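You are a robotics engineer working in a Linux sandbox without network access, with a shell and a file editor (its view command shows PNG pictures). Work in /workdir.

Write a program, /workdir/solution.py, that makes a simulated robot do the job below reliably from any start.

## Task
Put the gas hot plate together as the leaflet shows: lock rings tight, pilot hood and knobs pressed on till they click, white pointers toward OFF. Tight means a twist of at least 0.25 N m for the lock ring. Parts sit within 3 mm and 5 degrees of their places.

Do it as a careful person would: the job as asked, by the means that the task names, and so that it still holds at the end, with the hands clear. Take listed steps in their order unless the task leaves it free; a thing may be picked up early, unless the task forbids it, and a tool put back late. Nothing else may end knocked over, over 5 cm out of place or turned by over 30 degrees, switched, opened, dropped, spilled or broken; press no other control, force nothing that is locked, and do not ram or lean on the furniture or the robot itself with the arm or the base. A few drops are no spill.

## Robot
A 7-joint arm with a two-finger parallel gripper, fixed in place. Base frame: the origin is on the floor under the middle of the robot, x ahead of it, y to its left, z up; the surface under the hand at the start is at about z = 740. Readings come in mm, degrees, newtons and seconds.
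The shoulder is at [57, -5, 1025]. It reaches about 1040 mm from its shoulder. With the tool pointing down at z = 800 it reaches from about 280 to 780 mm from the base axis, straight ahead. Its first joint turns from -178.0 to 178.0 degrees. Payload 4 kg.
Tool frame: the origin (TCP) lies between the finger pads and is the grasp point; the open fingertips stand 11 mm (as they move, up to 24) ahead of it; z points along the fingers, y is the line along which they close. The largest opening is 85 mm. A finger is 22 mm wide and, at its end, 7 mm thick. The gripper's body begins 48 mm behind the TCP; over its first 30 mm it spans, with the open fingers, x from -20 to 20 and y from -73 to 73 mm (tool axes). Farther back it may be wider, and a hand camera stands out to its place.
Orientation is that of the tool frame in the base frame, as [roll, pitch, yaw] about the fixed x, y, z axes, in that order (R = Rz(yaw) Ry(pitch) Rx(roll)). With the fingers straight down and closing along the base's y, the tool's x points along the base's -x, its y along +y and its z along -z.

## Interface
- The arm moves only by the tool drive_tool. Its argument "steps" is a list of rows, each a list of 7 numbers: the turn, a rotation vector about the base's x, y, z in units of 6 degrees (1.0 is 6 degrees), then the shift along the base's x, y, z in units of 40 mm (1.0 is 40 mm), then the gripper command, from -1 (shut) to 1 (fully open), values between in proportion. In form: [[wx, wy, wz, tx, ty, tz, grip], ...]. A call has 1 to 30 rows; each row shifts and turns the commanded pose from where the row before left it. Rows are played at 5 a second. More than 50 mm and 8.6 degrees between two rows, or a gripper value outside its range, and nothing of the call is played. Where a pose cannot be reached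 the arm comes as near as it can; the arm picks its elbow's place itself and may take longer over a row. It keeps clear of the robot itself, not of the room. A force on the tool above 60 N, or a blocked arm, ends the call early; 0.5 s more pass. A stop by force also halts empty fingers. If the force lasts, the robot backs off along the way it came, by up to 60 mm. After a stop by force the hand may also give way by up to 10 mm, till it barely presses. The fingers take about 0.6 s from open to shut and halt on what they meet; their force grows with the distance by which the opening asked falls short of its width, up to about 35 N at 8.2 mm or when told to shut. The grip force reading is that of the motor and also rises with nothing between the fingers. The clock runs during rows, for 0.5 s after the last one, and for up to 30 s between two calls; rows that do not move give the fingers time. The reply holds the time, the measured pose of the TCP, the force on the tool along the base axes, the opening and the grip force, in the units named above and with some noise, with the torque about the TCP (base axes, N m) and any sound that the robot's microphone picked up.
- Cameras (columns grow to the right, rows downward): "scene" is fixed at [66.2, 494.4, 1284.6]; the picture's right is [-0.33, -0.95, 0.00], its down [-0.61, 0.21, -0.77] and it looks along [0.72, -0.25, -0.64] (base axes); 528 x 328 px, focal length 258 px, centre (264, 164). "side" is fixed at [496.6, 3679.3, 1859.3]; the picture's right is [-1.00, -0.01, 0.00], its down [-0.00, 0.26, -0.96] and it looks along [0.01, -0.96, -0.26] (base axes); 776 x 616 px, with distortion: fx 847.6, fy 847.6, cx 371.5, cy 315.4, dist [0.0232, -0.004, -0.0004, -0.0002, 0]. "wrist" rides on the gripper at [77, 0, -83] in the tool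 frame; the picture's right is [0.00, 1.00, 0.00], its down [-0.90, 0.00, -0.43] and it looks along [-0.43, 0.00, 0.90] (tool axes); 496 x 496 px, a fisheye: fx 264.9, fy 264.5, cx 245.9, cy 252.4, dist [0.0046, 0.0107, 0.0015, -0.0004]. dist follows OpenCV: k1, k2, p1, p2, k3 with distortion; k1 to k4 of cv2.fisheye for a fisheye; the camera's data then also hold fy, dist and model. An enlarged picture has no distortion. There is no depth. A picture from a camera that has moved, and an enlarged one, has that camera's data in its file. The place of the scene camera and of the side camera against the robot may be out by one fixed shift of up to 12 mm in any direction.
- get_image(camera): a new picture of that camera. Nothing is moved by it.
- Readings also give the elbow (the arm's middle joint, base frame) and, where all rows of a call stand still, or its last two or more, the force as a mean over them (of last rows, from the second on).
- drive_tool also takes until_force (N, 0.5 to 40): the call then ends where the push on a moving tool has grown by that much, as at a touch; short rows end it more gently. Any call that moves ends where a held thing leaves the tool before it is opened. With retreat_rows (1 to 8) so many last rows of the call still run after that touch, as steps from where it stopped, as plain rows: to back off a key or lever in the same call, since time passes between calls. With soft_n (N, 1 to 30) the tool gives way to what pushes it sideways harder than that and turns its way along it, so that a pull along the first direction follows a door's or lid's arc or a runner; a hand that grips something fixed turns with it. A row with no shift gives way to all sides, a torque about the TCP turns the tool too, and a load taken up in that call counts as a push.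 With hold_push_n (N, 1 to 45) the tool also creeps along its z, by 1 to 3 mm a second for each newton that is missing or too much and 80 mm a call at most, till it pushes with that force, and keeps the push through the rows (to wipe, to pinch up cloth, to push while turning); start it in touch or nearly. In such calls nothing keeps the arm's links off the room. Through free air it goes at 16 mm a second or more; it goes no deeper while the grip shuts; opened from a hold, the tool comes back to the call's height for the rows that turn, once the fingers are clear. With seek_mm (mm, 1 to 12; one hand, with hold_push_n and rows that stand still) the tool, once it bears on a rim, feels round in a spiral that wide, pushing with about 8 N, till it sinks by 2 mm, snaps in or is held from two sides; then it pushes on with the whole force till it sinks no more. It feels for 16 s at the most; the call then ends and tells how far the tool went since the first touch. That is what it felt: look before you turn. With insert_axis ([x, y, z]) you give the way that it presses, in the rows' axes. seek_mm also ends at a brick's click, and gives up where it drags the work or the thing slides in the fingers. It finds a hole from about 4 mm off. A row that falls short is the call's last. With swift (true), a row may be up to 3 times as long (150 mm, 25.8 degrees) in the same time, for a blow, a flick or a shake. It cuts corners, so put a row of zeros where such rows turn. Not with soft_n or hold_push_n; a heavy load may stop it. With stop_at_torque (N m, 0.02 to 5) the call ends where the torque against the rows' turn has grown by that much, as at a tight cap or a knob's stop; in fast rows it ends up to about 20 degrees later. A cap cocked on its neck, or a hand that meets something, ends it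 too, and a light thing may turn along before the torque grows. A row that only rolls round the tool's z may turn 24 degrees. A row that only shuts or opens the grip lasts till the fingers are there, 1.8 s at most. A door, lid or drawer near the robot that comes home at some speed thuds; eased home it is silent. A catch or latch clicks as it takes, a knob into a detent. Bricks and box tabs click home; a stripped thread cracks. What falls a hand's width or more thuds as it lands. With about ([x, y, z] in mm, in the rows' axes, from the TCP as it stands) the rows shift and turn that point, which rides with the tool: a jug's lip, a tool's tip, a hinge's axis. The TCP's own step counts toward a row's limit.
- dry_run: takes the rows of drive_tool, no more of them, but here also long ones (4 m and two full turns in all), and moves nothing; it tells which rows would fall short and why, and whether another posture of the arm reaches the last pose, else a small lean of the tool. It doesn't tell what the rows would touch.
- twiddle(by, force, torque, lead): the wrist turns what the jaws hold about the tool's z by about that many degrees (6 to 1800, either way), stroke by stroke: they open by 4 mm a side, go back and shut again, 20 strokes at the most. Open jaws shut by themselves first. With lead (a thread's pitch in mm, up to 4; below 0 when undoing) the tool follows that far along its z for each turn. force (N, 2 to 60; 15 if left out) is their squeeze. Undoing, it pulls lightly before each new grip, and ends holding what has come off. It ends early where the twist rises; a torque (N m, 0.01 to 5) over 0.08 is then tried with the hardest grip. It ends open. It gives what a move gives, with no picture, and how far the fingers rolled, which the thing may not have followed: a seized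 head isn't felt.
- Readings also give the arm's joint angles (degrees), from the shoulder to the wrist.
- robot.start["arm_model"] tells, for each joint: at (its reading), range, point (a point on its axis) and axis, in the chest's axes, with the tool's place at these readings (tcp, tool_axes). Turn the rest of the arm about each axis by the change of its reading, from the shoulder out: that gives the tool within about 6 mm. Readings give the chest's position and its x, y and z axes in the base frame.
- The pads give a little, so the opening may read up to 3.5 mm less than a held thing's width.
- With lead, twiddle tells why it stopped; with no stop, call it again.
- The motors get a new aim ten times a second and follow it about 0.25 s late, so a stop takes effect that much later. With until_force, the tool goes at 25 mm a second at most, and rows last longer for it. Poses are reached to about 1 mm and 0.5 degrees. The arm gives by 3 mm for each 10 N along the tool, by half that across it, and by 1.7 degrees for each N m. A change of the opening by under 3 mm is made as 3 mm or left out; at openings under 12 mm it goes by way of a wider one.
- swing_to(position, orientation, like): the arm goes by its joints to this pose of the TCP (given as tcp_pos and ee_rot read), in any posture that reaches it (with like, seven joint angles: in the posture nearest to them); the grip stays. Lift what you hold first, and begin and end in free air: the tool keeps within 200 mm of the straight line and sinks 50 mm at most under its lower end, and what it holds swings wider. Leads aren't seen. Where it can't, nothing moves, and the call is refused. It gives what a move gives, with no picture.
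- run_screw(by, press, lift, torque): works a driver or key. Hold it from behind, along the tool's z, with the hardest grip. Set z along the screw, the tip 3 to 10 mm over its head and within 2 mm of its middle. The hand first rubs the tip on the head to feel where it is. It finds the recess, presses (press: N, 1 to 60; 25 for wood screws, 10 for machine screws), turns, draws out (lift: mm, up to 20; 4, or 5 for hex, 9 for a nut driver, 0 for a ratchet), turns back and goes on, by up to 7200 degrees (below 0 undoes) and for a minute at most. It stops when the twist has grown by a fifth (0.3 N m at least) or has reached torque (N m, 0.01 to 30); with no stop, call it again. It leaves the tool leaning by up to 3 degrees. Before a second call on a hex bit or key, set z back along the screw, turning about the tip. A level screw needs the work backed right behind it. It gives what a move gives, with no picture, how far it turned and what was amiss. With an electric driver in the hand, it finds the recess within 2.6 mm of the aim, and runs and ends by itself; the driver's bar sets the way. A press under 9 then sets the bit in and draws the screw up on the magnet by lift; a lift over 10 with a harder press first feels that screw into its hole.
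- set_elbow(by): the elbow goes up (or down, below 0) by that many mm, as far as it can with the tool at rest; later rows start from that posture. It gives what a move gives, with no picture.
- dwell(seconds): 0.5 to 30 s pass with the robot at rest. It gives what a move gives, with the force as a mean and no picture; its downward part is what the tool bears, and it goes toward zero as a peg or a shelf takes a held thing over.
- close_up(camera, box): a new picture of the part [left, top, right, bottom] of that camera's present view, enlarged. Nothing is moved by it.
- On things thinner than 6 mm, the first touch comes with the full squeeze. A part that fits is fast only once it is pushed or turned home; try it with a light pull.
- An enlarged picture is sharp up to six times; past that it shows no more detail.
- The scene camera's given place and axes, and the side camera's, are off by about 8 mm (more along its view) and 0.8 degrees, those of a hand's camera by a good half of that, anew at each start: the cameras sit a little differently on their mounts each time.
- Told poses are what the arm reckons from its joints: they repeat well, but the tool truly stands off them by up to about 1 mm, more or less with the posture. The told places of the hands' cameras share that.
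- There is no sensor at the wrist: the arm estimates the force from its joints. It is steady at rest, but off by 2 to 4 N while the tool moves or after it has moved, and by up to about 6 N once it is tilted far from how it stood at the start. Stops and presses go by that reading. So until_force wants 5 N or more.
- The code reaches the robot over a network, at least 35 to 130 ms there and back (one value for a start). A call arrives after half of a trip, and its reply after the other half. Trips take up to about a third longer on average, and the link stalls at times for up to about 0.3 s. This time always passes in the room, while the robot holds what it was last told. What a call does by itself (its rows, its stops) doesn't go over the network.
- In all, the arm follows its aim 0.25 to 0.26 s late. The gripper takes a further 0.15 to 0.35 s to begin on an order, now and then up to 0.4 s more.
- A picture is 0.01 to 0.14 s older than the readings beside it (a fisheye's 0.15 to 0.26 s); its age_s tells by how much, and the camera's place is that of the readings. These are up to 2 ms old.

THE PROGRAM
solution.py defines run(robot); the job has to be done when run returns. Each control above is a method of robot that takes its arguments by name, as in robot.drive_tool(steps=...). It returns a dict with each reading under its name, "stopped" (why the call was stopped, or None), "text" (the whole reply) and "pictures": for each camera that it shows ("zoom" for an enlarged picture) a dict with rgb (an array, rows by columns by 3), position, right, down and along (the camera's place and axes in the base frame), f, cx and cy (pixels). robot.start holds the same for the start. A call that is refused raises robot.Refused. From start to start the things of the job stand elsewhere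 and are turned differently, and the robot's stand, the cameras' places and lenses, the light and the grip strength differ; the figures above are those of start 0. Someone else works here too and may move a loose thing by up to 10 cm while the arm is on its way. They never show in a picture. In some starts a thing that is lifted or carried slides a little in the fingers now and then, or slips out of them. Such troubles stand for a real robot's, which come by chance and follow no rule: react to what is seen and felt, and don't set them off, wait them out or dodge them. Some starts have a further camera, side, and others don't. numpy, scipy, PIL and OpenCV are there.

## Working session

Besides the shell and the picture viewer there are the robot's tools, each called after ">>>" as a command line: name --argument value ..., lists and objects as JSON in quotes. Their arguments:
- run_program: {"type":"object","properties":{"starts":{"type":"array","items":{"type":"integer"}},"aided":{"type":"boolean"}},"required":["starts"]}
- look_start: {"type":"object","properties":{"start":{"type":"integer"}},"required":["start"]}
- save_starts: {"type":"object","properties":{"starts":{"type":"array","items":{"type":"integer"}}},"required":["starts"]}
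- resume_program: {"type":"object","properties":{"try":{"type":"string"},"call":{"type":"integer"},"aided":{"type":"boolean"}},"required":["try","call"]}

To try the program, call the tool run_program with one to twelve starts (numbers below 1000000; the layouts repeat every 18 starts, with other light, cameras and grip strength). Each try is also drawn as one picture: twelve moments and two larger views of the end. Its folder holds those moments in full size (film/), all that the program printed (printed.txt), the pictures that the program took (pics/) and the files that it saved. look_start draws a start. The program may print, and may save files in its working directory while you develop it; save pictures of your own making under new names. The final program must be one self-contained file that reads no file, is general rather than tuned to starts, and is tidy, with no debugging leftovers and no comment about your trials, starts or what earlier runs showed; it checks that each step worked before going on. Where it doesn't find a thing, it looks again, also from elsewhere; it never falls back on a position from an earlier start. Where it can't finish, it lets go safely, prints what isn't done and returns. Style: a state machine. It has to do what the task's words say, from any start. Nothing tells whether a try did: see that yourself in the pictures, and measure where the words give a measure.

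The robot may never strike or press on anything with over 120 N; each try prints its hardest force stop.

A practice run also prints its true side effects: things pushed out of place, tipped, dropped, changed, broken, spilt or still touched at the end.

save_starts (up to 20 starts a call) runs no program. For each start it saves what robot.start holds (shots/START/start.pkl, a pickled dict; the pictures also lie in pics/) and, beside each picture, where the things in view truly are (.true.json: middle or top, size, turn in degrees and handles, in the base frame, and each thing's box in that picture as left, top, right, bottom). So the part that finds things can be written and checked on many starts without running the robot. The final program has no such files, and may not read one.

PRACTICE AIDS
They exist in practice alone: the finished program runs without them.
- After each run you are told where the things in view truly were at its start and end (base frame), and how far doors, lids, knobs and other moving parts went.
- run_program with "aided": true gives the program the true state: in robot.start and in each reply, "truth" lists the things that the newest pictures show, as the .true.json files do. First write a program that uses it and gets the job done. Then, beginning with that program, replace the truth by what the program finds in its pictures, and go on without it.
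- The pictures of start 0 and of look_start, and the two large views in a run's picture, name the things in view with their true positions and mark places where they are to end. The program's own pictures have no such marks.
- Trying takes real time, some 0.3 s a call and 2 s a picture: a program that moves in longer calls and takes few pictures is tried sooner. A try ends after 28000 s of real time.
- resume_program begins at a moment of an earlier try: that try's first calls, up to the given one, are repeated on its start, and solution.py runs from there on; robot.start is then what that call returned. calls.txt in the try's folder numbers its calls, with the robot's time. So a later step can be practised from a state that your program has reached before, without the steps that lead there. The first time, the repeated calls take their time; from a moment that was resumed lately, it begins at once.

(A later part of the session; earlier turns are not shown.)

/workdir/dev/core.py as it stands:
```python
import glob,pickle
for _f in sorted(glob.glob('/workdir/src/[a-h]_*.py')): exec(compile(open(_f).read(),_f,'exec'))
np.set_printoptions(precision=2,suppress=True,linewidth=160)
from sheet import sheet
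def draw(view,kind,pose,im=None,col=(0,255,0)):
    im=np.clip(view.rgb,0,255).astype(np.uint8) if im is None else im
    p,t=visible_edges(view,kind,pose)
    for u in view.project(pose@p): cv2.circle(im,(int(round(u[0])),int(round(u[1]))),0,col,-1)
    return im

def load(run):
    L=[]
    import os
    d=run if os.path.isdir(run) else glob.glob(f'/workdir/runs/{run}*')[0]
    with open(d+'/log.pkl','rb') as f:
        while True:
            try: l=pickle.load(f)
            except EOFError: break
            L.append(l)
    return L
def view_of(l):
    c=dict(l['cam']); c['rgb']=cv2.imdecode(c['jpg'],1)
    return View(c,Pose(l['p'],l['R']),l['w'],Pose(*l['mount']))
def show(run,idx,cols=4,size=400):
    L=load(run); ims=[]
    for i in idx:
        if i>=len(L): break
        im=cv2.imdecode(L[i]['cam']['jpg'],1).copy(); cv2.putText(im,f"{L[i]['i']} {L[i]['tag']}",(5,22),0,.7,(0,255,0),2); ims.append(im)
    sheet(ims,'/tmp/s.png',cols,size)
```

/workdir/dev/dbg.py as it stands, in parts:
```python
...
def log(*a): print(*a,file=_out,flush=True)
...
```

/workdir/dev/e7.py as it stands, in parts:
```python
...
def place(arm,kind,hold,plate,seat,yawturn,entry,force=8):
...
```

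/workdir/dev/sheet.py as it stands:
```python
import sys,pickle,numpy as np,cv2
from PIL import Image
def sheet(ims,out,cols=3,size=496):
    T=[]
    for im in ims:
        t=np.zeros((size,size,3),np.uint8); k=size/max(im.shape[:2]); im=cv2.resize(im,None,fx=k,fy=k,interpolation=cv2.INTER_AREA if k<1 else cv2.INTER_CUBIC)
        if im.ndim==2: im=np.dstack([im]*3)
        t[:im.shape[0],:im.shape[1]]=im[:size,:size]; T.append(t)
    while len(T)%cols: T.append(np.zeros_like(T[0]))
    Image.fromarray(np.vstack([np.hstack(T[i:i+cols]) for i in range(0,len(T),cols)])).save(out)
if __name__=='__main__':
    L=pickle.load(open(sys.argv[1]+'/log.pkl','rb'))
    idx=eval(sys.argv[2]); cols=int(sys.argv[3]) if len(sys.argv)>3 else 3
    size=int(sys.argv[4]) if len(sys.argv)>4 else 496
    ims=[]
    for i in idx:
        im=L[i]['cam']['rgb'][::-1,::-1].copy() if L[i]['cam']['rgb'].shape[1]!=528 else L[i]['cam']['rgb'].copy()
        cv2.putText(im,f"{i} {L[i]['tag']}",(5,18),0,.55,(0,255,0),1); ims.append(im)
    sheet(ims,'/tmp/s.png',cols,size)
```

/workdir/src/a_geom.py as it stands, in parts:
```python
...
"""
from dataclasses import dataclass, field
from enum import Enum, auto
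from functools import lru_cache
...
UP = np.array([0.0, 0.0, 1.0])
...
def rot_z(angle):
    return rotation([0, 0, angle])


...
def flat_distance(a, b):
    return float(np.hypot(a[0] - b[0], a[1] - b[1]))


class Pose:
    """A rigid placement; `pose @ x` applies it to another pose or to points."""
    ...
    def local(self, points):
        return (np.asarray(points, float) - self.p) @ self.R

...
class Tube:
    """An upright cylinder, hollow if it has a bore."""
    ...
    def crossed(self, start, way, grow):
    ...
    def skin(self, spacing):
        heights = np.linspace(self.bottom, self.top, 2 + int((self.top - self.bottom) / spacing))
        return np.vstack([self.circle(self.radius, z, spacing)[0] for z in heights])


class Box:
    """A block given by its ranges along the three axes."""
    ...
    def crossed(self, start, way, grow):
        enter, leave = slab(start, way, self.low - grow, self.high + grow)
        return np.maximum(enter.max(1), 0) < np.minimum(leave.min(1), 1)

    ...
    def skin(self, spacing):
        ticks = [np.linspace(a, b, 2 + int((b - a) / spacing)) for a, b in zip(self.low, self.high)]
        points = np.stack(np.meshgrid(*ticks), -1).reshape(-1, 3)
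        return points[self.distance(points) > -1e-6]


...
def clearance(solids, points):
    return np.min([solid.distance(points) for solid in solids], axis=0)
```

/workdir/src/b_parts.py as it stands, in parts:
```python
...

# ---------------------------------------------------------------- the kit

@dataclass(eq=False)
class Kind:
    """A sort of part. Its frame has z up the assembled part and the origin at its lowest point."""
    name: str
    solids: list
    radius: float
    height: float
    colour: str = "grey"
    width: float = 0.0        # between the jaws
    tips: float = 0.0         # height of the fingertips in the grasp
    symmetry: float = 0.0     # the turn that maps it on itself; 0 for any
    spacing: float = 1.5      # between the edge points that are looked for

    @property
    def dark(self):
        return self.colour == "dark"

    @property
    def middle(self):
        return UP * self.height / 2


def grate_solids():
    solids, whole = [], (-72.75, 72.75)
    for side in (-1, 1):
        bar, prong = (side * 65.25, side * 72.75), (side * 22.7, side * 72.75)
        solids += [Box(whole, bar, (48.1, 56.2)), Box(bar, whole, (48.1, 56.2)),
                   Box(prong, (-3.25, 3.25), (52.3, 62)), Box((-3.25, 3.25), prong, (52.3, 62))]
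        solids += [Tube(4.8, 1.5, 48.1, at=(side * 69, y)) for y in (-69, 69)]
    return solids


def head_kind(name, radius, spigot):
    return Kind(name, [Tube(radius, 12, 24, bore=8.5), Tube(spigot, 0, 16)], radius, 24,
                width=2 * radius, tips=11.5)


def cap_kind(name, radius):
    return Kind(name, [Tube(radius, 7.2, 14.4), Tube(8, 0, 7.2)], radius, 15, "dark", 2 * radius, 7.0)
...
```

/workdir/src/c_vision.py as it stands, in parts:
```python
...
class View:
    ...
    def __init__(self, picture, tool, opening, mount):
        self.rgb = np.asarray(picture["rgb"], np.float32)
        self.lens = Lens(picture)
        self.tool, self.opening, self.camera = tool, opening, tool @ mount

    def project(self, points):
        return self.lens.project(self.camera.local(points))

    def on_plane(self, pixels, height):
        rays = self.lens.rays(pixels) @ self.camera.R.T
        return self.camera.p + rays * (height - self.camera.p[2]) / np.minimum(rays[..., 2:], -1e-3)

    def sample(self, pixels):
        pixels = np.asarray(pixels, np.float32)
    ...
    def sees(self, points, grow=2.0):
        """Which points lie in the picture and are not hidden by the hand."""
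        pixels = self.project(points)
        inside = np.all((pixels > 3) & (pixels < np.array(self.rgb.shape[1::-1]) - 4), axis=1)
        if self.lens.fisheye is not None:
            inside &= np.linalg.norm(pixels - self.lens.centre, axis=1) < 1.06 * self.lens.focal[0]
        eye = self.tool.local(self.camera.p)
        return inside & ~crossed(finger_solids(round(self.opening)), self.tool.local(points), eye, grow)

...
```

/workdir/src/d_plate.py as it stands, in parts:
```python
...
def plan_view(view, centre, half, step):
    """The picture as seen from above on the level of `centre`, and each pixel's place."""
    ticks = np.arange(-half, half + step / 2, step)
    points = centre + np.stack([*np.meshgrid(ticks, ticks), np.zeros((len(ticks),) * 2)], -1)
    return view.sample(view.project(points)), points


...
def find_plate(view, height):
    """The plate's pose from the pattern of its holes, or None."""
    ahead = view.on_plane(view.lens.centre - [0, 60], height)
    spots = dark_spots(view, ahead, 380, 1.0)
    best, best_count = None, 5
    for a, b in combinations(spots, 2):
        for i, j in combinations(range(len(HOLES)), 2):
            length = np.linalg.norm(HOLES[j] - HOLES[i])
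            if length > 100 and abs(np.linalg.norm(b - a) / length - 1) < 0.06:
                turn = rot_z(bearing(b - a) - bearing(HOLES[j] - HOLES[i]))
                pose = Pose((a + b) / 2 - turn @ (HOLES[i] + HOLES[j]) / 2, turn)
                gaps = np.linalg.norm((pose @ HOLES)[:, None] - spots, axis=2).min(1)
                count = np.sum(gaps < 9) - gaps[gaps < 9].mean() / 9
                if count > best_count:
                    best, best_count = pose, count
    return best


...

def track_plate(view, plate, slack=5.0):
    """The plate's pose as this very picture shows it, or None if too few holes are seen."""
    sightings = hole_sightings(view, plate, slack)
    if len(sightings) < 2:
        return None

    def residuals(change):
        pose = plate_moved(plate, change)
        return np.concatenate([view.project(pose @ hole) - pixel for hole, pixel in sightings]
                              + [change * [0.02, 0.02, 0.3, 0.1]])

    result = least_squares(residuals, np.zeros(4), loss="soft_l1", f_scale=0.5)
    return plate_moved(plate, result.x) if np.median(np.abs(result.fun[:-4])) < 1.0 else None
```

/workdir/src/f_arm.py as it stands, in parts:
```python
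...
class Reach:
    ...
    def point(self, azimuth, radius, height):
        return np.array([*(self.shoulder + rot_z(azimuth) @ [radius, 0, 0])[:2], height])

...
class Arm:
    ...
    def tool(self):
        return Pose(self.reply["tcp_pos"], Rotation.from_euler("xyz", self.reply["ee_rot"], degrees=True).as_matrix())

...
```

View /tmp/s.png

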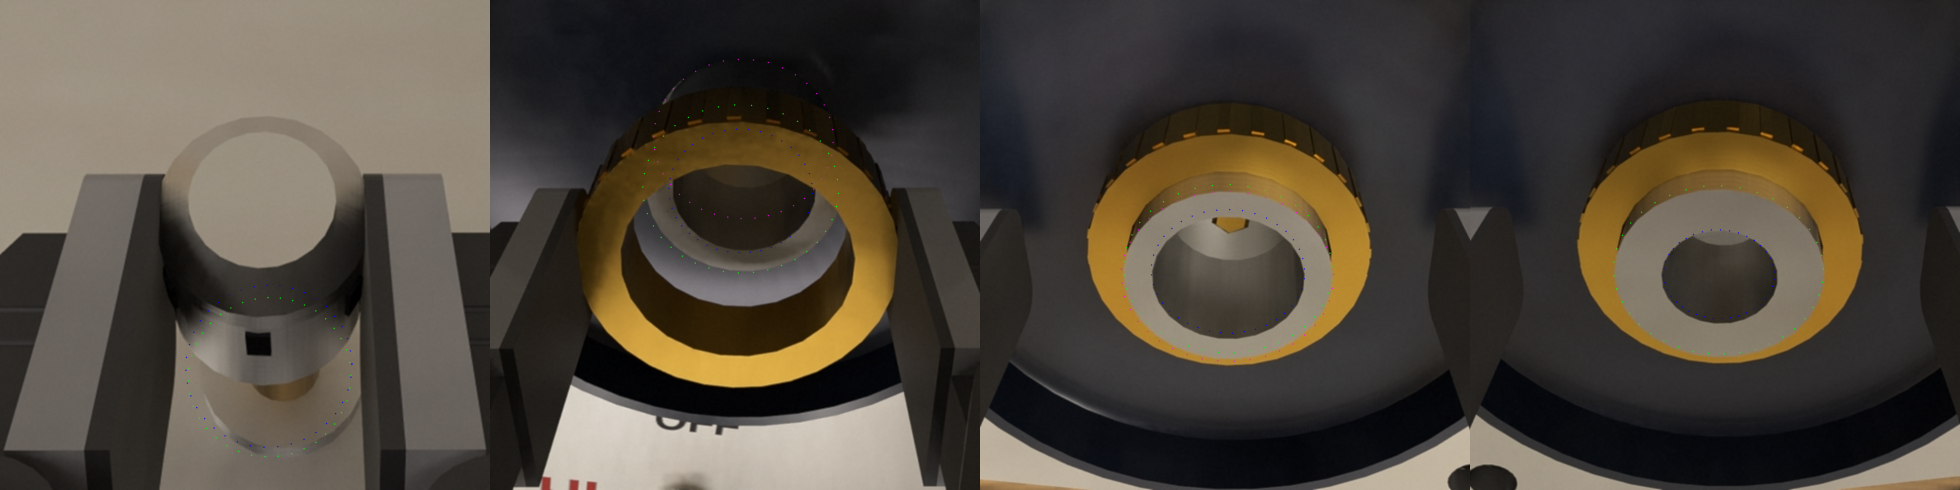

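```bash
cd /workdir; python3 - <<'E'
s=open('src/b_parts.py').read()
head=s[:s.index('# ---------------------------------------------------------------- the kit')]
kit='''# ---------------------------------------------------------------- the kit

ALL_ROUND = tuple(range(0, 360, 15))


@dataclass(frozen=True)
class Grip:
    """A patch of a part for the pads, which close along y once the part's frame is turned by one of `turns`."""
    width: float
    zs: tuple
    xs: tuple = (0.0, 0.0)
    y: float = 0.0
    turns: tuple = ALL_ROUND
    steady: bool = True       # whether the part can be fitted from this grip


@dataclass(eq=False)
class Kind:
    """A sort of part. Its frame has z up the assembled part and the origin at its lowest point."""
    name: str
    solids: list
    spacing: float = 1.5      # between the edge points that are looked for
    colour: str = "grey"
    level: float = 0.0        # height of the section by which it is known from above
    grips: tuple = ()
    symmetry: float = 0.0     # the turn that maps it on itself; 0 for any

    def __post_init__(self):
        self.skin = np.vstack([solid.skin(8) for solid in self.solids])
        self.middle = UP * (self.skin[:, 2].min() + self.skin[:, 2].max()) / 2
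        self.radius = float(np.abs(self.skin[:, :2]).max())
        self.extent = float(np.linalg.norm(self.skin - self.middle, axis=1).max())
        self.turns = np.arange(0, 360, self.symmetry or 15)
        self.dark = self.colour == "dark"


@dataclass(eq=False)
class Thing:
    """A part at a pose, with the score of its sighting and the doubt about its place."""
    kind: Kind
    pose: Pose
    score: float = 1.0
    doubt: float = 0.0

    @property
    def middle(self):
        return self.pose @ self.kind.middle


def grate_solids():
    solids, whole = [], (-72.75, 72.75)
    for side in (-1, 1):
        bar, prong = (side * 65.25, side * 72.75), (side * 22.7, side * 72.75)
        solids += [Box(whole, bar, (48.1, 56.2)), Box(bar, whole, (48.1, 56.2)),
                   Box(prong, (-3.25, 3.25), (52.3, 62)), Box((-3.25, 3.25), prong, (52.3, 62))]
        solids += [Tube(4.8, 0, 48.1, at=(side * 69, y)) for y in (-69, 69)]
    return solids


def head_kind(name, radius, spigot):
    return Kind(name, [Tube(radius, 12, 24, bore=8.5), Tube(spigot, 0, 16)], level=15.9,
                grips=(Grip(2 * radius, (11.5, 24)),))


def cap_kind(name, radius):
    return Kind(name, [Tube(radius, 7.2, 14.4), Tube(8, 0, 7.2)], colour="dark", level=11,
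                grips=(Grip(2 * radius, (7, 14.4)),))


HOOD = Kind("pilot hood", [Tube(9, 0, 18), Tube(4.4, -0.05, 0), Tube(6, 21.95, 22)], 0.7, level=12,
            grips=(Grip(18, (-1.5, 18)),))
BOWL = Kind("drip bowl", [Tube(60.9, 0, 17, bore=58.2), Tube(60.9, 0, 3, bore=17.6)], 2.5, "dark", 2.9,
            tuple(Grip(2.7, (5, 17), y=side * 59.5) for side in (-1, 1)))
RING = Kind("lock ring", [Tube(24, 0, 12, bore=17.3)], 1.5, "brass", 8, (Grip(48, (2, 12)),))
LARGE_HEAD, SMALL_HEAD = head_kind("large burner head", 28, 12), head_kind("small burner head", 21, 8.5)
LARGE_CAP, SMALL_CAP = cap_kind("large burner cap", 29), cap_kind("small burner cap", 22)
GRATE = Kind("pan grate", grate_solids(), 2.5, "dark", 54,
             tuple(Grip(6.5, (52.5, 62), (side * 24, side * 44), turns=(0, 90, 180, 270)) for side in (-1, 1)), 90)
KNOB = Kind("gas knob", [Tube(18, 0, 13.6), Box((-5.7, 5.7), (-16.3, 16.3), (13, 26.7))], 1.0, "red", 13,
            (*(Grip(11.5, (14.6, 26.7), (-10, 10), turns=(turn,)) for turn in (90, 270)),
             Grip(36, (2, 13.6), steady=False)), 360)
KNOB_POINTER = np.array([[0, y, 26.7] for y in range(5, 14)], float)
PARTS = (HOOD, BOWL, RING, LARGE_HEAD, SMALL_HEAD, LARGE_CAP, SMALL_CAP, GRATE, KNOB)

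# The plate's frame: origin under the pilot pin on the top face, the knobs on the side of -y.
PLATE_HEIGHT = 70.0
BURNER_X = 92.0
STEM_Y = -112.0
HOLE_RADIUS = 5.5
LEG_HOLES = [(x, y) for x in (-69, 69) for y in (-69, 69)]
HOLES = np.array([[side * BURNER_X + x, y, 0] for side in (-1, 1) for x, y in LEG_HOLES])
PLATE_TOP = Kind("top", [Box((-180, 180), (-140, 86), (-1, 0))], 4)
PLATE = Kind("hot plate", [Box((-180, 180), (-140, 86), (-PLATE_HEIGHT, 0)),
                           Box((-180, 180), (86, 102), (-PLATE_HEIGHT, -20))])
PIN = Kind("pilot pin", [Tube(8, 0, 4), Tube(3.5, 4, 17)], 0.7)
LARGE_POST, SMALL_POST = (Kind("burner post", [Tube(17, 0, 22, bore=bore)]) for bore in (12.4, 9.1))
STEM = Kind("valve stem", [Tube(9, 0, 3), Tube(3, 3, 13.5)], 0.7)
SOCKETS = Kind("leg holes", [Tube(HOLE_RADIUS, -0.05, 0, at=at) for at in LEG_HOLES], 1.0, symmetry=90)


@dataclass(frozen=True)
class Step:
    """A part and where it goes: onto a socket at `place`, which it meets `entry` above its seat."""
    kind: Kind
    socket: Kind
    place: tuple
    seat: float               # above the socket's origin
    entry: float
    clicks: bool = False


def leaflet_steps():
    """The large burner is the left one as seen from the knobs."""
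    burners = (-BURNER_X, LARGE_POST, LARGE_HEAD, LARGE_CAP), (BURNER_X, SMALL_POST, SMALL_HEAD, SMALL_CAP)
    return [Step(HOOD, PIN, (0, 0, 0), 4, 13, clicks=True),
            *(Step(BOWL, post, (x, 0, 0), 0, 22) for x, post, _, _ in burners),
            *(Step(RING, post, (x, 0, 0), 3, 19) for x, post, _, _ in burners),
            *(Step(head, post, (x, 0, 0), 10, 12) for x, post, head, _ in burners),
            *(Step(cap, head, (x, 0, 10), 17, 7) for x, _, head, cap in burners),
            *(Step(GRATE, SOCKETS, (x, 0, 0), -8, 8) for x, *_ in burners),
            *(Step(KNOB, STEM, (x, STEM_Y, 0), 3.5, 10, clicks=True) for x, *_ in burners)]


'''
open('src/b_parts.py','w').write(head+kit)

s=open('src/c_vision.py').read()
s=s.replace('''        self.tool, self.opening, self.camera = tool, opening, tool @ mount

''','''        self.tool, self.opening, self.camera = tool, opening, tool @ mount
        self.blockers = []

    def behind(self, things):
        """The same view, for what may be hidden by these things."""
        view = copy(self)
        view.blockers = things
        return view

''')
s=s.replace('''        """Which points lie in the picture and are not hidden by the hand."""''','''        """Which points lie in the picture and are not hidden by the hand or a blocker."""''')
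s=s.replace('''        eye = self.tool.local(self.camera.p)
        return inside''','''        for thing in self.blockers:
            inside &= ~crossed(thing.kind.solids, thing.pose.local(points), thing.pose.local(self.camera.p), -0.3)
        eye = self.tool.local(self.camera.p)
        return inside''')
open('src/c_vision.py','w').write(s)
s=open('src/a_geom.py').read()
s=s.replace("from dataclasses import dataclass, field\n","from copy import copy\nfrom dataclasses import dataclass\n")
open('src/a_geom.py','w').write(s)
s=open('src/d_plate.py').read()
s=s.replace("count = np.sum(gaps < 9) - gaps[gaps < 9].mean() / 9","count = np.sum(1 - gaps[gaps < 9] / 72)")
s=s[:s.index("def track_plate")]
open('src/d_plate.py','w').write(s)
E
cat > src/e_find.py <<'E'
# ---------------------------------------------------------------- finding the loose parts

def ramp(values, zero, one):
    return np.clip((values - zero) / (one - zero), 0, 1)


def tint(rgb):
    return np.log((rgb[..., ::2] + 8) / (rgb[..., 1:2] + 8))


def grid(xs, ys, z):
    return np.array([[x, y, z] for x in xs for y in ys], float)


class Palette:
    """Tells colours apart by those of the plate's grey top and of the table around it."""

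    def __init__(self, views, plate):
        def colours(points, blockers):
            return np.vstack([view.colours(points)[view.behind(blockers).sees(points)] for view in views])

        top = colours(plate @ grid(range(-170, 171, 20), range(-130, 81, 20), 0), [])
        table = colours(plate @ grid([*range(-330, -200, 10), *range(210, 331, 10)], range(-120, 81, 20),
                                     -PLATE_HEIGHT), [Thing(PLATE, plate)])
        self.grey = np.median(tint(top[top.max(1) <= np.median(top.max(1))]), axis=0)
        self.table = np.median(tint(table), axis=0)
        self.brightness = np.median(table.mean(1))

    def share(self, colour, rgb):
        """How well, from 0 to 1, each pixel has the named colour."""
        tints = tint(rgb)
        if colour == "table":
            return ramp(np.linalg.norm(tints - self.table, axis=-1), 0.2, 0.1)
        if colour == "red":
            return ramp(tints[..., 0] - self.grey[0], 0.45, 0.65)
        if colour == "brass":
            return ramp(tints[..., 1] - self.grey[1], -0.42, -0.56)
        neutral = ramp(np.linalg.norm(tints - self.grey - [-0.02, 0.05], axis=-1), 0.26, 0.16)
        light = ramp(rgb.mean(-1) / self.brightness, 0.55, 0.8)
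        return neutral * (1 - light if colour == "dark" else light)


@lru_cache(maxsize=None)
def section(kind, yaw):
    """Points inside a kind's section at its level, and in a band around it, 2 mm apart."""
    half = 2 * int(kind.extent / 2 + 6)
    ticks = np.arange(-half, half + 1, 2.0)
    points = np.stack([*np.meshgrid(ticks, ticks), np.full((len(ticks),) * 2, kind.level)], -1)
    inside = clearance(kind.solids, points @ rot_z(yaw)) < 0
    away = 2 * cv2.distanceTransform((~inside).astype(np.uint8), cv2.DIST_L2, 3)
    return points, inside, (away > 4) & (away < 11)


def find_parts(view, palette, table):
    """Everything on the table that has the colour and the section of a part."""
    ahead = view.on_plane(view.lens.centre - [0, 50], table)
    found = []
    for kind in PARTS:
        image, places = plan_view(view, ahead + UP * kind.level, min(view.camera.p[2] - table, 400), 2.0)
        colour = palette.share(kind.colour, image).astype(np.float32)
        yaws = range(0, 90, 5) if kind is GRATE else [0]
        scores = np.array([cv2.filter2D(colour, -1, inside / inside.sum() - band / band.sum())
                           for _, inside, band in (section(kind, yaw) for yaw in yaws)])
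        best = scores.max(0)
        for row, column in np.argwhere((best > 0.35) & (best == cv2.dilate(best, np.ones((11, 11))))):
            yaw = yaws[scores[:, row, column].argmax()]
            points, inside, band = section(kind, yaw)
            origin = places[row, column] - UP * kind.level
            ground = palette.share("table", view.colours(origin + points[band])).mean()
            if ground > 0.3 and view.sees(origin + points[inside]).mean() > 0.8:
                score = best[row, column] * min(1.0, 0.4 + ground)
                found.append(Thing(kind, Pose(origin, rot_z(yaw)), float(score), doubt=3.0))
    return found


def overlap(a, b):
    return flat_distance(a.middle, b.middle) < 0.9 * (a.kind.radius + b.kind.radius)


def distinct(things):
    """Of sightings that overlap, the best one."""
    kept = []
    for thing in sorted(things, key=lambda thing: -thing.score):
        if not any(overlap(thing, other) for other in kept):
            kept.append(thing)
    return kept


E
cat >> dev/core.py <<'E'
KN={k.name:k for k in PARTS}
E
cat > dev/tfind.py <<'E'
import sys; sys.path.insert(0,'/workdir/dev')
from core import *
import time
stat={}
for d in sorted(glob.glob(sys.argv[1])):
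    L=load(d); plate=Pose(*pickle.load(open(d+'/plate.pkl','rb'))); T={}
    for l in L:
        for t in l['truth']:
            if t['name'] in KN: T[(t['name'],tuple(t['centre']))]=t
    V=[view_of(l) for l in L]
    for v in V[:6]: v.camera=v.tool@Pose(*L[6]['mount'])
    pal=Palette(V[:6],plate); t0=time.time(); A=[]
    for v in V[6:]: A+=find_parts(v.behind([Thing(PLATE,plate)]),pal,plate.p[2]-70)
    D=distinct(A); out=[]
    for t in T.values():
        m=[x for x in D if flat_distance(x.middle,t['centre'])<15 and x.kind.name==t['name']]
        if not m: out.append(f"MISS {t['name']} {t['centre']} {[(x.kind.name,round(x.score,2)) for x in A if flat_distance(x.middle,t['centre'])<15]}")
        else:
            wrong=max([x.score for x in A if overlap(x,m[0]) and x.kind is not m[0].kind]+[0])
            stat.setdefault(t['name'],[]).append((m[0].score,flat_distance(m[0].middle,t['centre']),m[0].score-wrong,len([x for x in A if x.kind is m[0].kind and overlap(x,m[0])]))); D.remove(m[0])
    print(d[-8:],pal.grey,pal.table,'%.1fs'%(time.time()-t0),out,'FALSE',[(x.kind.name,round(x.score,2),x.pose.p[:2].round()) for x in D])
for k,v in stat.items(): v=np.array(v); print(k,'score min %.2f err max %.1f margin min %.2f seen min %d'%(v[:,0].min(),v[:,1].max(),v[:,2].min(),v[:,3].min()))
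E
python3 dev/tfind.py '/workdir/runs/010_*'
```

```text
_start10 [ 0.06 -0.16] [ 0.2  -0.39] 4.3s [] FALSE [('pilot hood', 0.52, array([ 652., -741.])), ('pilot hood', 0.52, array([ 544., -607.])), ('pilot hood', 0.51, array([ 855., -346.])), ('pilot hood', 0.5, array([ 521., -144.])), ('pilot hood', 0.44, array([1135., -143.])), ('pilot hood', 0.42, array([ 415., -204.])), ('pilot hood', 0.41, array([ 262., -399.])), ('small burner cap', 0.4, array([ 784., -350.])), ('pilot hood', 0.4, array([ -63., -600.])), ('pilot hood', 0.4, array([  32., -508.])), ('pilot hood', 0.4, array([ 771., -416.])), ('pilot hood', 0.38, array([1099., -105.])), ('pilot hood', 0.37, array([ 915., -416.])), ('pilot hood', 0.37, array([   4., -536.])), ('pilot hood', 0.37, array([ -18., -829.])), ('small burner cap', 0.37, array([ 388., -699.])), ('pilot hood', 0.37, array([-142., -671.])), ('pilot hood', 0.36, array([ 667., -167.])), ('pilot hood', 0.35, array([1109., -416.])), ('pilot hood', 0.35, array([  514., -1021.])), ('pilot hood', 0.35, array([ 326., -218.])), ('pilot hood', 0.35, array([  224., -1069.])), ('pilot hood', 0.34, array([605., -16.])), ('pilot hood', 0.33, array([1211.,   11.])), ('small burner cap', 0.33, array([1063.,  -46.])), ('pilot hood', 0.31, array([  445., -1082.])), ('pilot hood', 0.31, array([ 696., -703.])), ('pilot hood', 0.3, array([ 945., -417.])), ('pilot hood', 0.3, array([ 562., -647.])), ('small burner cap', 0.28, array([ 750., -789.])), ('pilot hood', 0.25, array([477., -58.])), ('large burner head', 0.25, array([ 586., -587.])), ('small burner head', 0.25, array([1165., -171.]))]
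_start13 [ 0.1  -0.13] [ 0.24 -0.34] 4.0s [] FALSE [('pilot hood', 0.66, array([1206.,   19.])), ('small burner cap', 0.54, array([296., 957.])), ('pilot hood', 0.54, array([878., 352.])), ('pilot hood', 0.52, array([581., 635.])), ('pilot hood', 0.52, array([994., 476.])), ('pilot hood', 0.51, array([341., 310.])), ('pilot hood', 0.44, array([560.,  33.])), ('pilot hood', 0.44, array([934., 353.])), ('pilot hood', 0.43, array([693., 753.])), ('pilot hood', 0.43, array([ 462., 1067.])), ('large burner cap', 0.41, array([1048.,  508.])), ('pilot hood', 0.41, array([ -2., 633.])), ('pilot hood', 0.41, array([ 667., -125.])), ('pilot hood', 0.4, array([ 371., -514.])), ('pilot hood', 0.4, array([611., 601.])), ('pilot hood', 0.4, array([1206.,  329.])), ('pilot hood', 0.39, array([ 747., -214.])), ('pilot hood', 0.39, array([1282.,   77.])), ('pilot hood', 0.39, array([712., 508.])), ('pilot hood', 0.39, array([ 693., -151.])), ('pilot hood', 0.39, array([1308.,  110.])), ('pilot hood', 0.38, array([ 818., -276.])), ('pilot hood', 0.38, array([693., 529.])), ('pilot hood', 0.38, array([1308.,  220.])), ('small burner cap', 0.37, array([336., 991.])), ('pilot hood', 0.37, array([ 832., -292.])), ('pilot hood', 0.37, array([ 908., -292.])), ('pilot hood', 0.36, array([243., 373.])), ('pilot hood', 0.35, array([602., 759.])), ('pilot hood', 0.34, array([229., 415.])), ('large burner cap', 0.34, array([276., 237.])), ('pilot hood', 0.34, array([604., 779.])), ('large burner cap', 0.33, array([270., 995.])), ('small burner cap', 0.33, array([201., 991.])), ('pilot hood', 0.33, array([670., 725.])), ('pilot hood', 0.33, array([926., 377.])), ('small burner cap', 0.31, array([ 141., 1053.])), ('small burner cap', 0.31, array([ 644., -617.])), ('pilot hood', 0.3, array([608., 795.])),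 ('small burner head', 0.29, array([1232.,   26.]))]
_start15 [ 0.07 -0.16] [ 0.21 -0.38] 3.9s [] FALSE [('pilot hood', 0.57, array([992., 161.])), ('pilot hood', 0.56, array([ 831., -252.])), ('pilot hood', 0.56, array([820., 157.])), ('large burner cap', 0.5, array([ 761., -345.])), ('pilot hood', 0.48, array([ 997., -248.])), ('pilot hood', 0.45, array([418., 171.])), ('small burner cap', 0.45, array([ 738., -211.])), ('small burner cap', 0.42, array([318.,  96.])), ('pilot hood', 0.42, array([ 328., -599.])), ('pilot hood', 0.4, array([ 906., -645.])), ('pilot hood', 0.39, array([ 859., -275.])), ('small burner cap', 0.37, array([1038., -295.])), ('small burner cap', 0.36, array([834., 671.])), ('pilot hood', 0.35, array([901., 191.])), ('large burner head', 0.34, array([1036.,  401.])), ('large burner head', 0.34, array([1036.,  563.])), ('pilot hood', 0.33, array([ 878., -253.])), ('large burner cap', 0.33, array([846., 729.])), ('pilot hood', 0.32, array([ 332., -487.])), ('large burner cap', 0.32, array([ 320., -169.])), ('large burner head', 0.32, array([1036.,  471.])), ('small burner head', 0.31, array([ 783., -662.])), ('large burner head', 0.31, array([1036.,  337.])), ('small burner cap', 0.31, array([1045., -250.])), ('pilot hood', 0.31, array([929., 203.])), ('pilot hood', 0.3, array([1029., -576.])), ('small burner cap', 0.3, array([884., 663.])), ('small burner cap', 0.3, array([ 993., -210.])), ('large burner head', 0.3, array([1036.,  259.])), ('pilot hood', 0.29, array([ 905., -252.])), ('large burner cap', 0.29, array([  54., -621.])), ('pilot hood', 0.29, array([ 971., -250.])), ('small burner cap', 0.29, array([750., 669.])), ('small burner cap', 0.28, array([321., -15.])), ('pilot hood', 0.28, array([ 935., -252.])), ('large burner head', 0.28, array([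 843., -185.])), ('pilot hood', 0.28, array([806., 653.])), ('pilot hood', 0.27, array([330., 470.])), ('large burner head', 0.27, array([834.,  67.])), ('pilot hood', 0.25, array([ 328., -105.])), ('small burner cap', 0.25, array([318., 164.]))]
_start16 [ 0.04 -0.12] [ 0.19 -0.35] 4.1s [] FALSE [('pilot hood', 0.59, array([907., -97.])), ('pilot hood', 0.53, array([892., 315.])), ('pilot hood', 0.47, array([1064.,  323.])), ('large burner cap', 0.44, array([868., 773.])), ('pilot hood', 0.42, array([ 429., -418.])), ('pilot hood', 0.42, array([957., -97.])), ('pilot hood', 0.42, array([1082.,  -83.])), ('pilot hood', 0.39, array([ 431., -282.])), ('pilot hood', 0.39, array([ 974., -547.])), ('pilot hood', 0.39, array([540., 367.])), ('pilot hood', 0.35, array([520., 371.])), ('pilot hood', 0.34, array([479., 360.])), ('pilot hood', 0.32, array([457., 304.])), ('pilot hood', 0.31, array([410., 684.])), ('small burner cap', 0.3, array([932., 761.])), ('small burner head', 0.28, array([988., -79.])), ('pilot hood', 0.28, array([426., 543.])), ('small burner cap', 0.27, array([ 851., -567.])), ('pilot hood', 0.27, array([832., 753.])), ('pilot hood', 0.26, array([410., 546.])), ('pilot hood', 0.26, array([1000.,  376.]))]
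0_start2 [ 0.06 -0.15] [ 0.2  -0.38] 4.0s [] FALSE [('pilot hood', 0.55, array([918., 104.])), ('pilot hood', 0.55, array([1090.,  100.])), ('pilot hood', 0.54, array([ 913., -303.])), ('small burner cap', 0.51, array([898., 666.])), ('small burner head', 0.46, array([ 422., -388.])), ('pilot hood', 0.45, array([528., 368.])), ('pilot hood', 0.44, array([495., -67.])), ('pilot hood', 0.42, array([ 428., -512.])), ('small burner cap', 0.41, array([ 895., -215.])), ('small burner cap', 0.39, array([1139., -353.])), ('pilot hood', 0.38, array([ 419., -619.])), ('pilot hood', 0.38, array([ 975., -309.])), ('pilot hood', 0.37, array([464., 274.])), ('pilot hood', 0.37, array([ 951., -332.])), ('small burner cap', 0.37, array([815., 666.])), ('pilot hood', 0.37, array([1033.,  136.])), ('small burner cap', 0.36, array([817., 196.])), ('pilot hood', 0.36, array([ 949., -647.])), ('pilot hood', 0.27, array([1131., -565.])), ('large burner head', 0.27, array([988., 654.])), ('small burner cap', 0.26, array([  35., -659.]))]
0_start5 [ 0.05 -0.16] [ 0.2 -0.4] 4.1s [] FALSE [('pilot hood', 0.58, array([ 857., -247.])), ('pilot hood', 0.54, array([1027., -241.])), ('pilot hood', 0.54, array([842., 159.])), ('pilot hood', 0.53, array([1012.,  167.])), ('pilot hood', 0.49, array([1077.,  470.])), ('pilot hood', 0.49, array([1077.,  498.])), ('pilot hood', 0.48, array([1077.,  356.])), ('pilot hood', 0.48, array([ 847., -112.])), ('pilot hood', 0.48, array([1077.,  566.])), ('pilot hood', 0.47, array([1077.,  424.])), ('pilot hood', 0.47, array([1077.,  606.])), ('pilot hood', 0.47, array([1077.,  270.])), ('small burner cap', 0.46, array([872., 665.])), ('pilot hood', 0.46, array([1077.,  542.])), ('pilot hood', 0.45, array([847., -66.])), ('large burner head', 0.44, array([ 367., -392.])),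 ('pilot hood', 0.44, array([1077.,  230.])), ('pilot hood', 0.43, array([ 379., -512.])), ('pilot hood', 0.42, array([ 506., -145.])), ('pilot hood', 0.41, array([ 847., -168.])), ('pilot hood', 0.4, array([1077.,  300.])), ('pilot hood', 0.39, array([ 372., -617.])), ('small burner cap', 0.37, array([793., 666.])), ('large burner cap', 0.37, array([360.,  82.])), ('pilot hood', 0.37, array([ 917., -242.])), ('large burner cap', 0.36, array([1097., -264.])), ('pilot hood', 0.34, array([ 923., -648.])), ('small burner cap', 0.33, array([  91., -556.])), ('pilot hood', 0.32, array([941., 219.])), ('small burner cap', 0.31, array([926., 659.])), ('pilot hood', 0.31, array([779., 832.])), ('pilot hood', 0.3, array([927., 209.])), ('pilot hood', 0.29, array([383., 314.])), ('large burner head', 0.27, array([855.,  62.])), ('pilot hood', 0.26, array([379., -56.]))]
0_start8 [ 0.07 -0.15] [ 0.21 -0.38] 3.8s [] FALSE [('pilot hood', 0.74, array([1139.,  217.])), ('pilot hood', 0.65, array([1135.,  -67.])), ('pilot hood', 0.58, array([989., -61.])), ('pilot hood', 0.56, array([817., -61.])), ('pilot hood', 0.55, array([809., 342.])), ('small burner cap', 0.51, array([813., 766.])), ('small burner cap', 0.47, array([317., 134.])), ('small burner cap', 0.44, array([327.,  10.])), ('small burner cap', 0.42, array([708., 766.])), ('pilot hood', 0.4, array([981., 342.])), ('small burner cap', 0.38, array([867., 758.])), ('small burner cap', 0.37, array([ 725., -260.])), ('pilot hood', 0.37, array([843., -83.])), ('pilot hood', 0.36, array([ 919., -545.])), ('small burner cap', 0.36, array([ 326., -132.])), ('pilot hood', 0.35, array([449., 456.])), ('pilot hood', 0.32, array([461., 404.])), ('small burner cap', 0.31, array([1045.,  -88.])), ('small burner cap', 0.3, array([320., -42.])),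 ('pilot hood', 0.29, array([ 425., -549.])), ('pilot hood', 0.28, array([889., 399.])), ('large burner head', 0.28, array([821., 149.])), ('small burner cap', 0.28, array([ 817., -566.])), ('pilot hood', 0.26, array([919., 421.])), ('large burner cap', 0.26, array([  47., -571.]))]
0_start9 [ 0.05 -0.13] [ 0.2  -0.37] 3.8s [] FALSE [('pilot hood', 0.56, array([1303., -214.])), ('pilot hood', 0.55, array([1073.,  266.])), ('pilot hood', 0.55, array([ 894., -135.])), ('pilot hood', 0.53, array([903., 270.])), ('pilot hood', 0.46, array([1062., -143.])), ('small burner cap', 0.45, array([758., 761.])), ('small burner cap', 0.44, array([869., 766.])), ('small burner cap', 0.41, array([939., 548.])), ('small burner cap', 0.38, array([931., 760.])), ('pilot hood', 0.38, array([ 948., -137.])), ('pilot hood', 0.38, array([ 431., -282.])), ('small burner cap', 0.37, array([910., 413.])), ('pilot hood', 0.36, array([ 937., -166.])), ('pilot hood', 0.35, array([1306.,   69.])), ('pilot hood', 0.34, array([605., 510.])), ('pilot hood', 0.34, array([1009.,  310.])), ('pilot hood', 0.34, array([1027.,  318.])), ('pilot hood', 0.33, array([ 431., -419.])), ('pilot hood', 0.33, array([ 976., -545.])), ('small burner cap', 0.29, array([1140., -197.])), ('pilot hood', 0.28, array([983., 746.])), ('large burner cap', 0.28, array([ 116., -562.])), ('large burner cap', 0.27, array([ 862., -569.])), ('small burner cap', 0.27, array([  48., -592.])), ('large burner cap', 0.26, array([1135.,  258.])), ('pilot hood', 0.26, array([424., -72.]))]
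drip bowl score min 0.81 err max 6.8 margin min 0.33 seen min 3
large burner head score min 0.92 err max 5.7 margin min 0.51 seen min 1
large burner cap score min 0.94 err max 1.9 margin min 0.27 seen min 2
pan grate score min 0.66 err max 2.2 margin min 0.27 seen min 1
small burner head score min 0.97 err max 2.5 margin min 0.25 seen min 3
small burner cap score min 0.93 err max 1.6 margin min 0.38 seen min 2
lock ring score min 0.96 err max 2.4 margin min 0.59 seen min 2
gas knob score min 0.80 err max 6.0 margin min 0.59 seen min 2
pilot hood score min 0.81 err max 4.4 margin min 0.57 seen min 1
```

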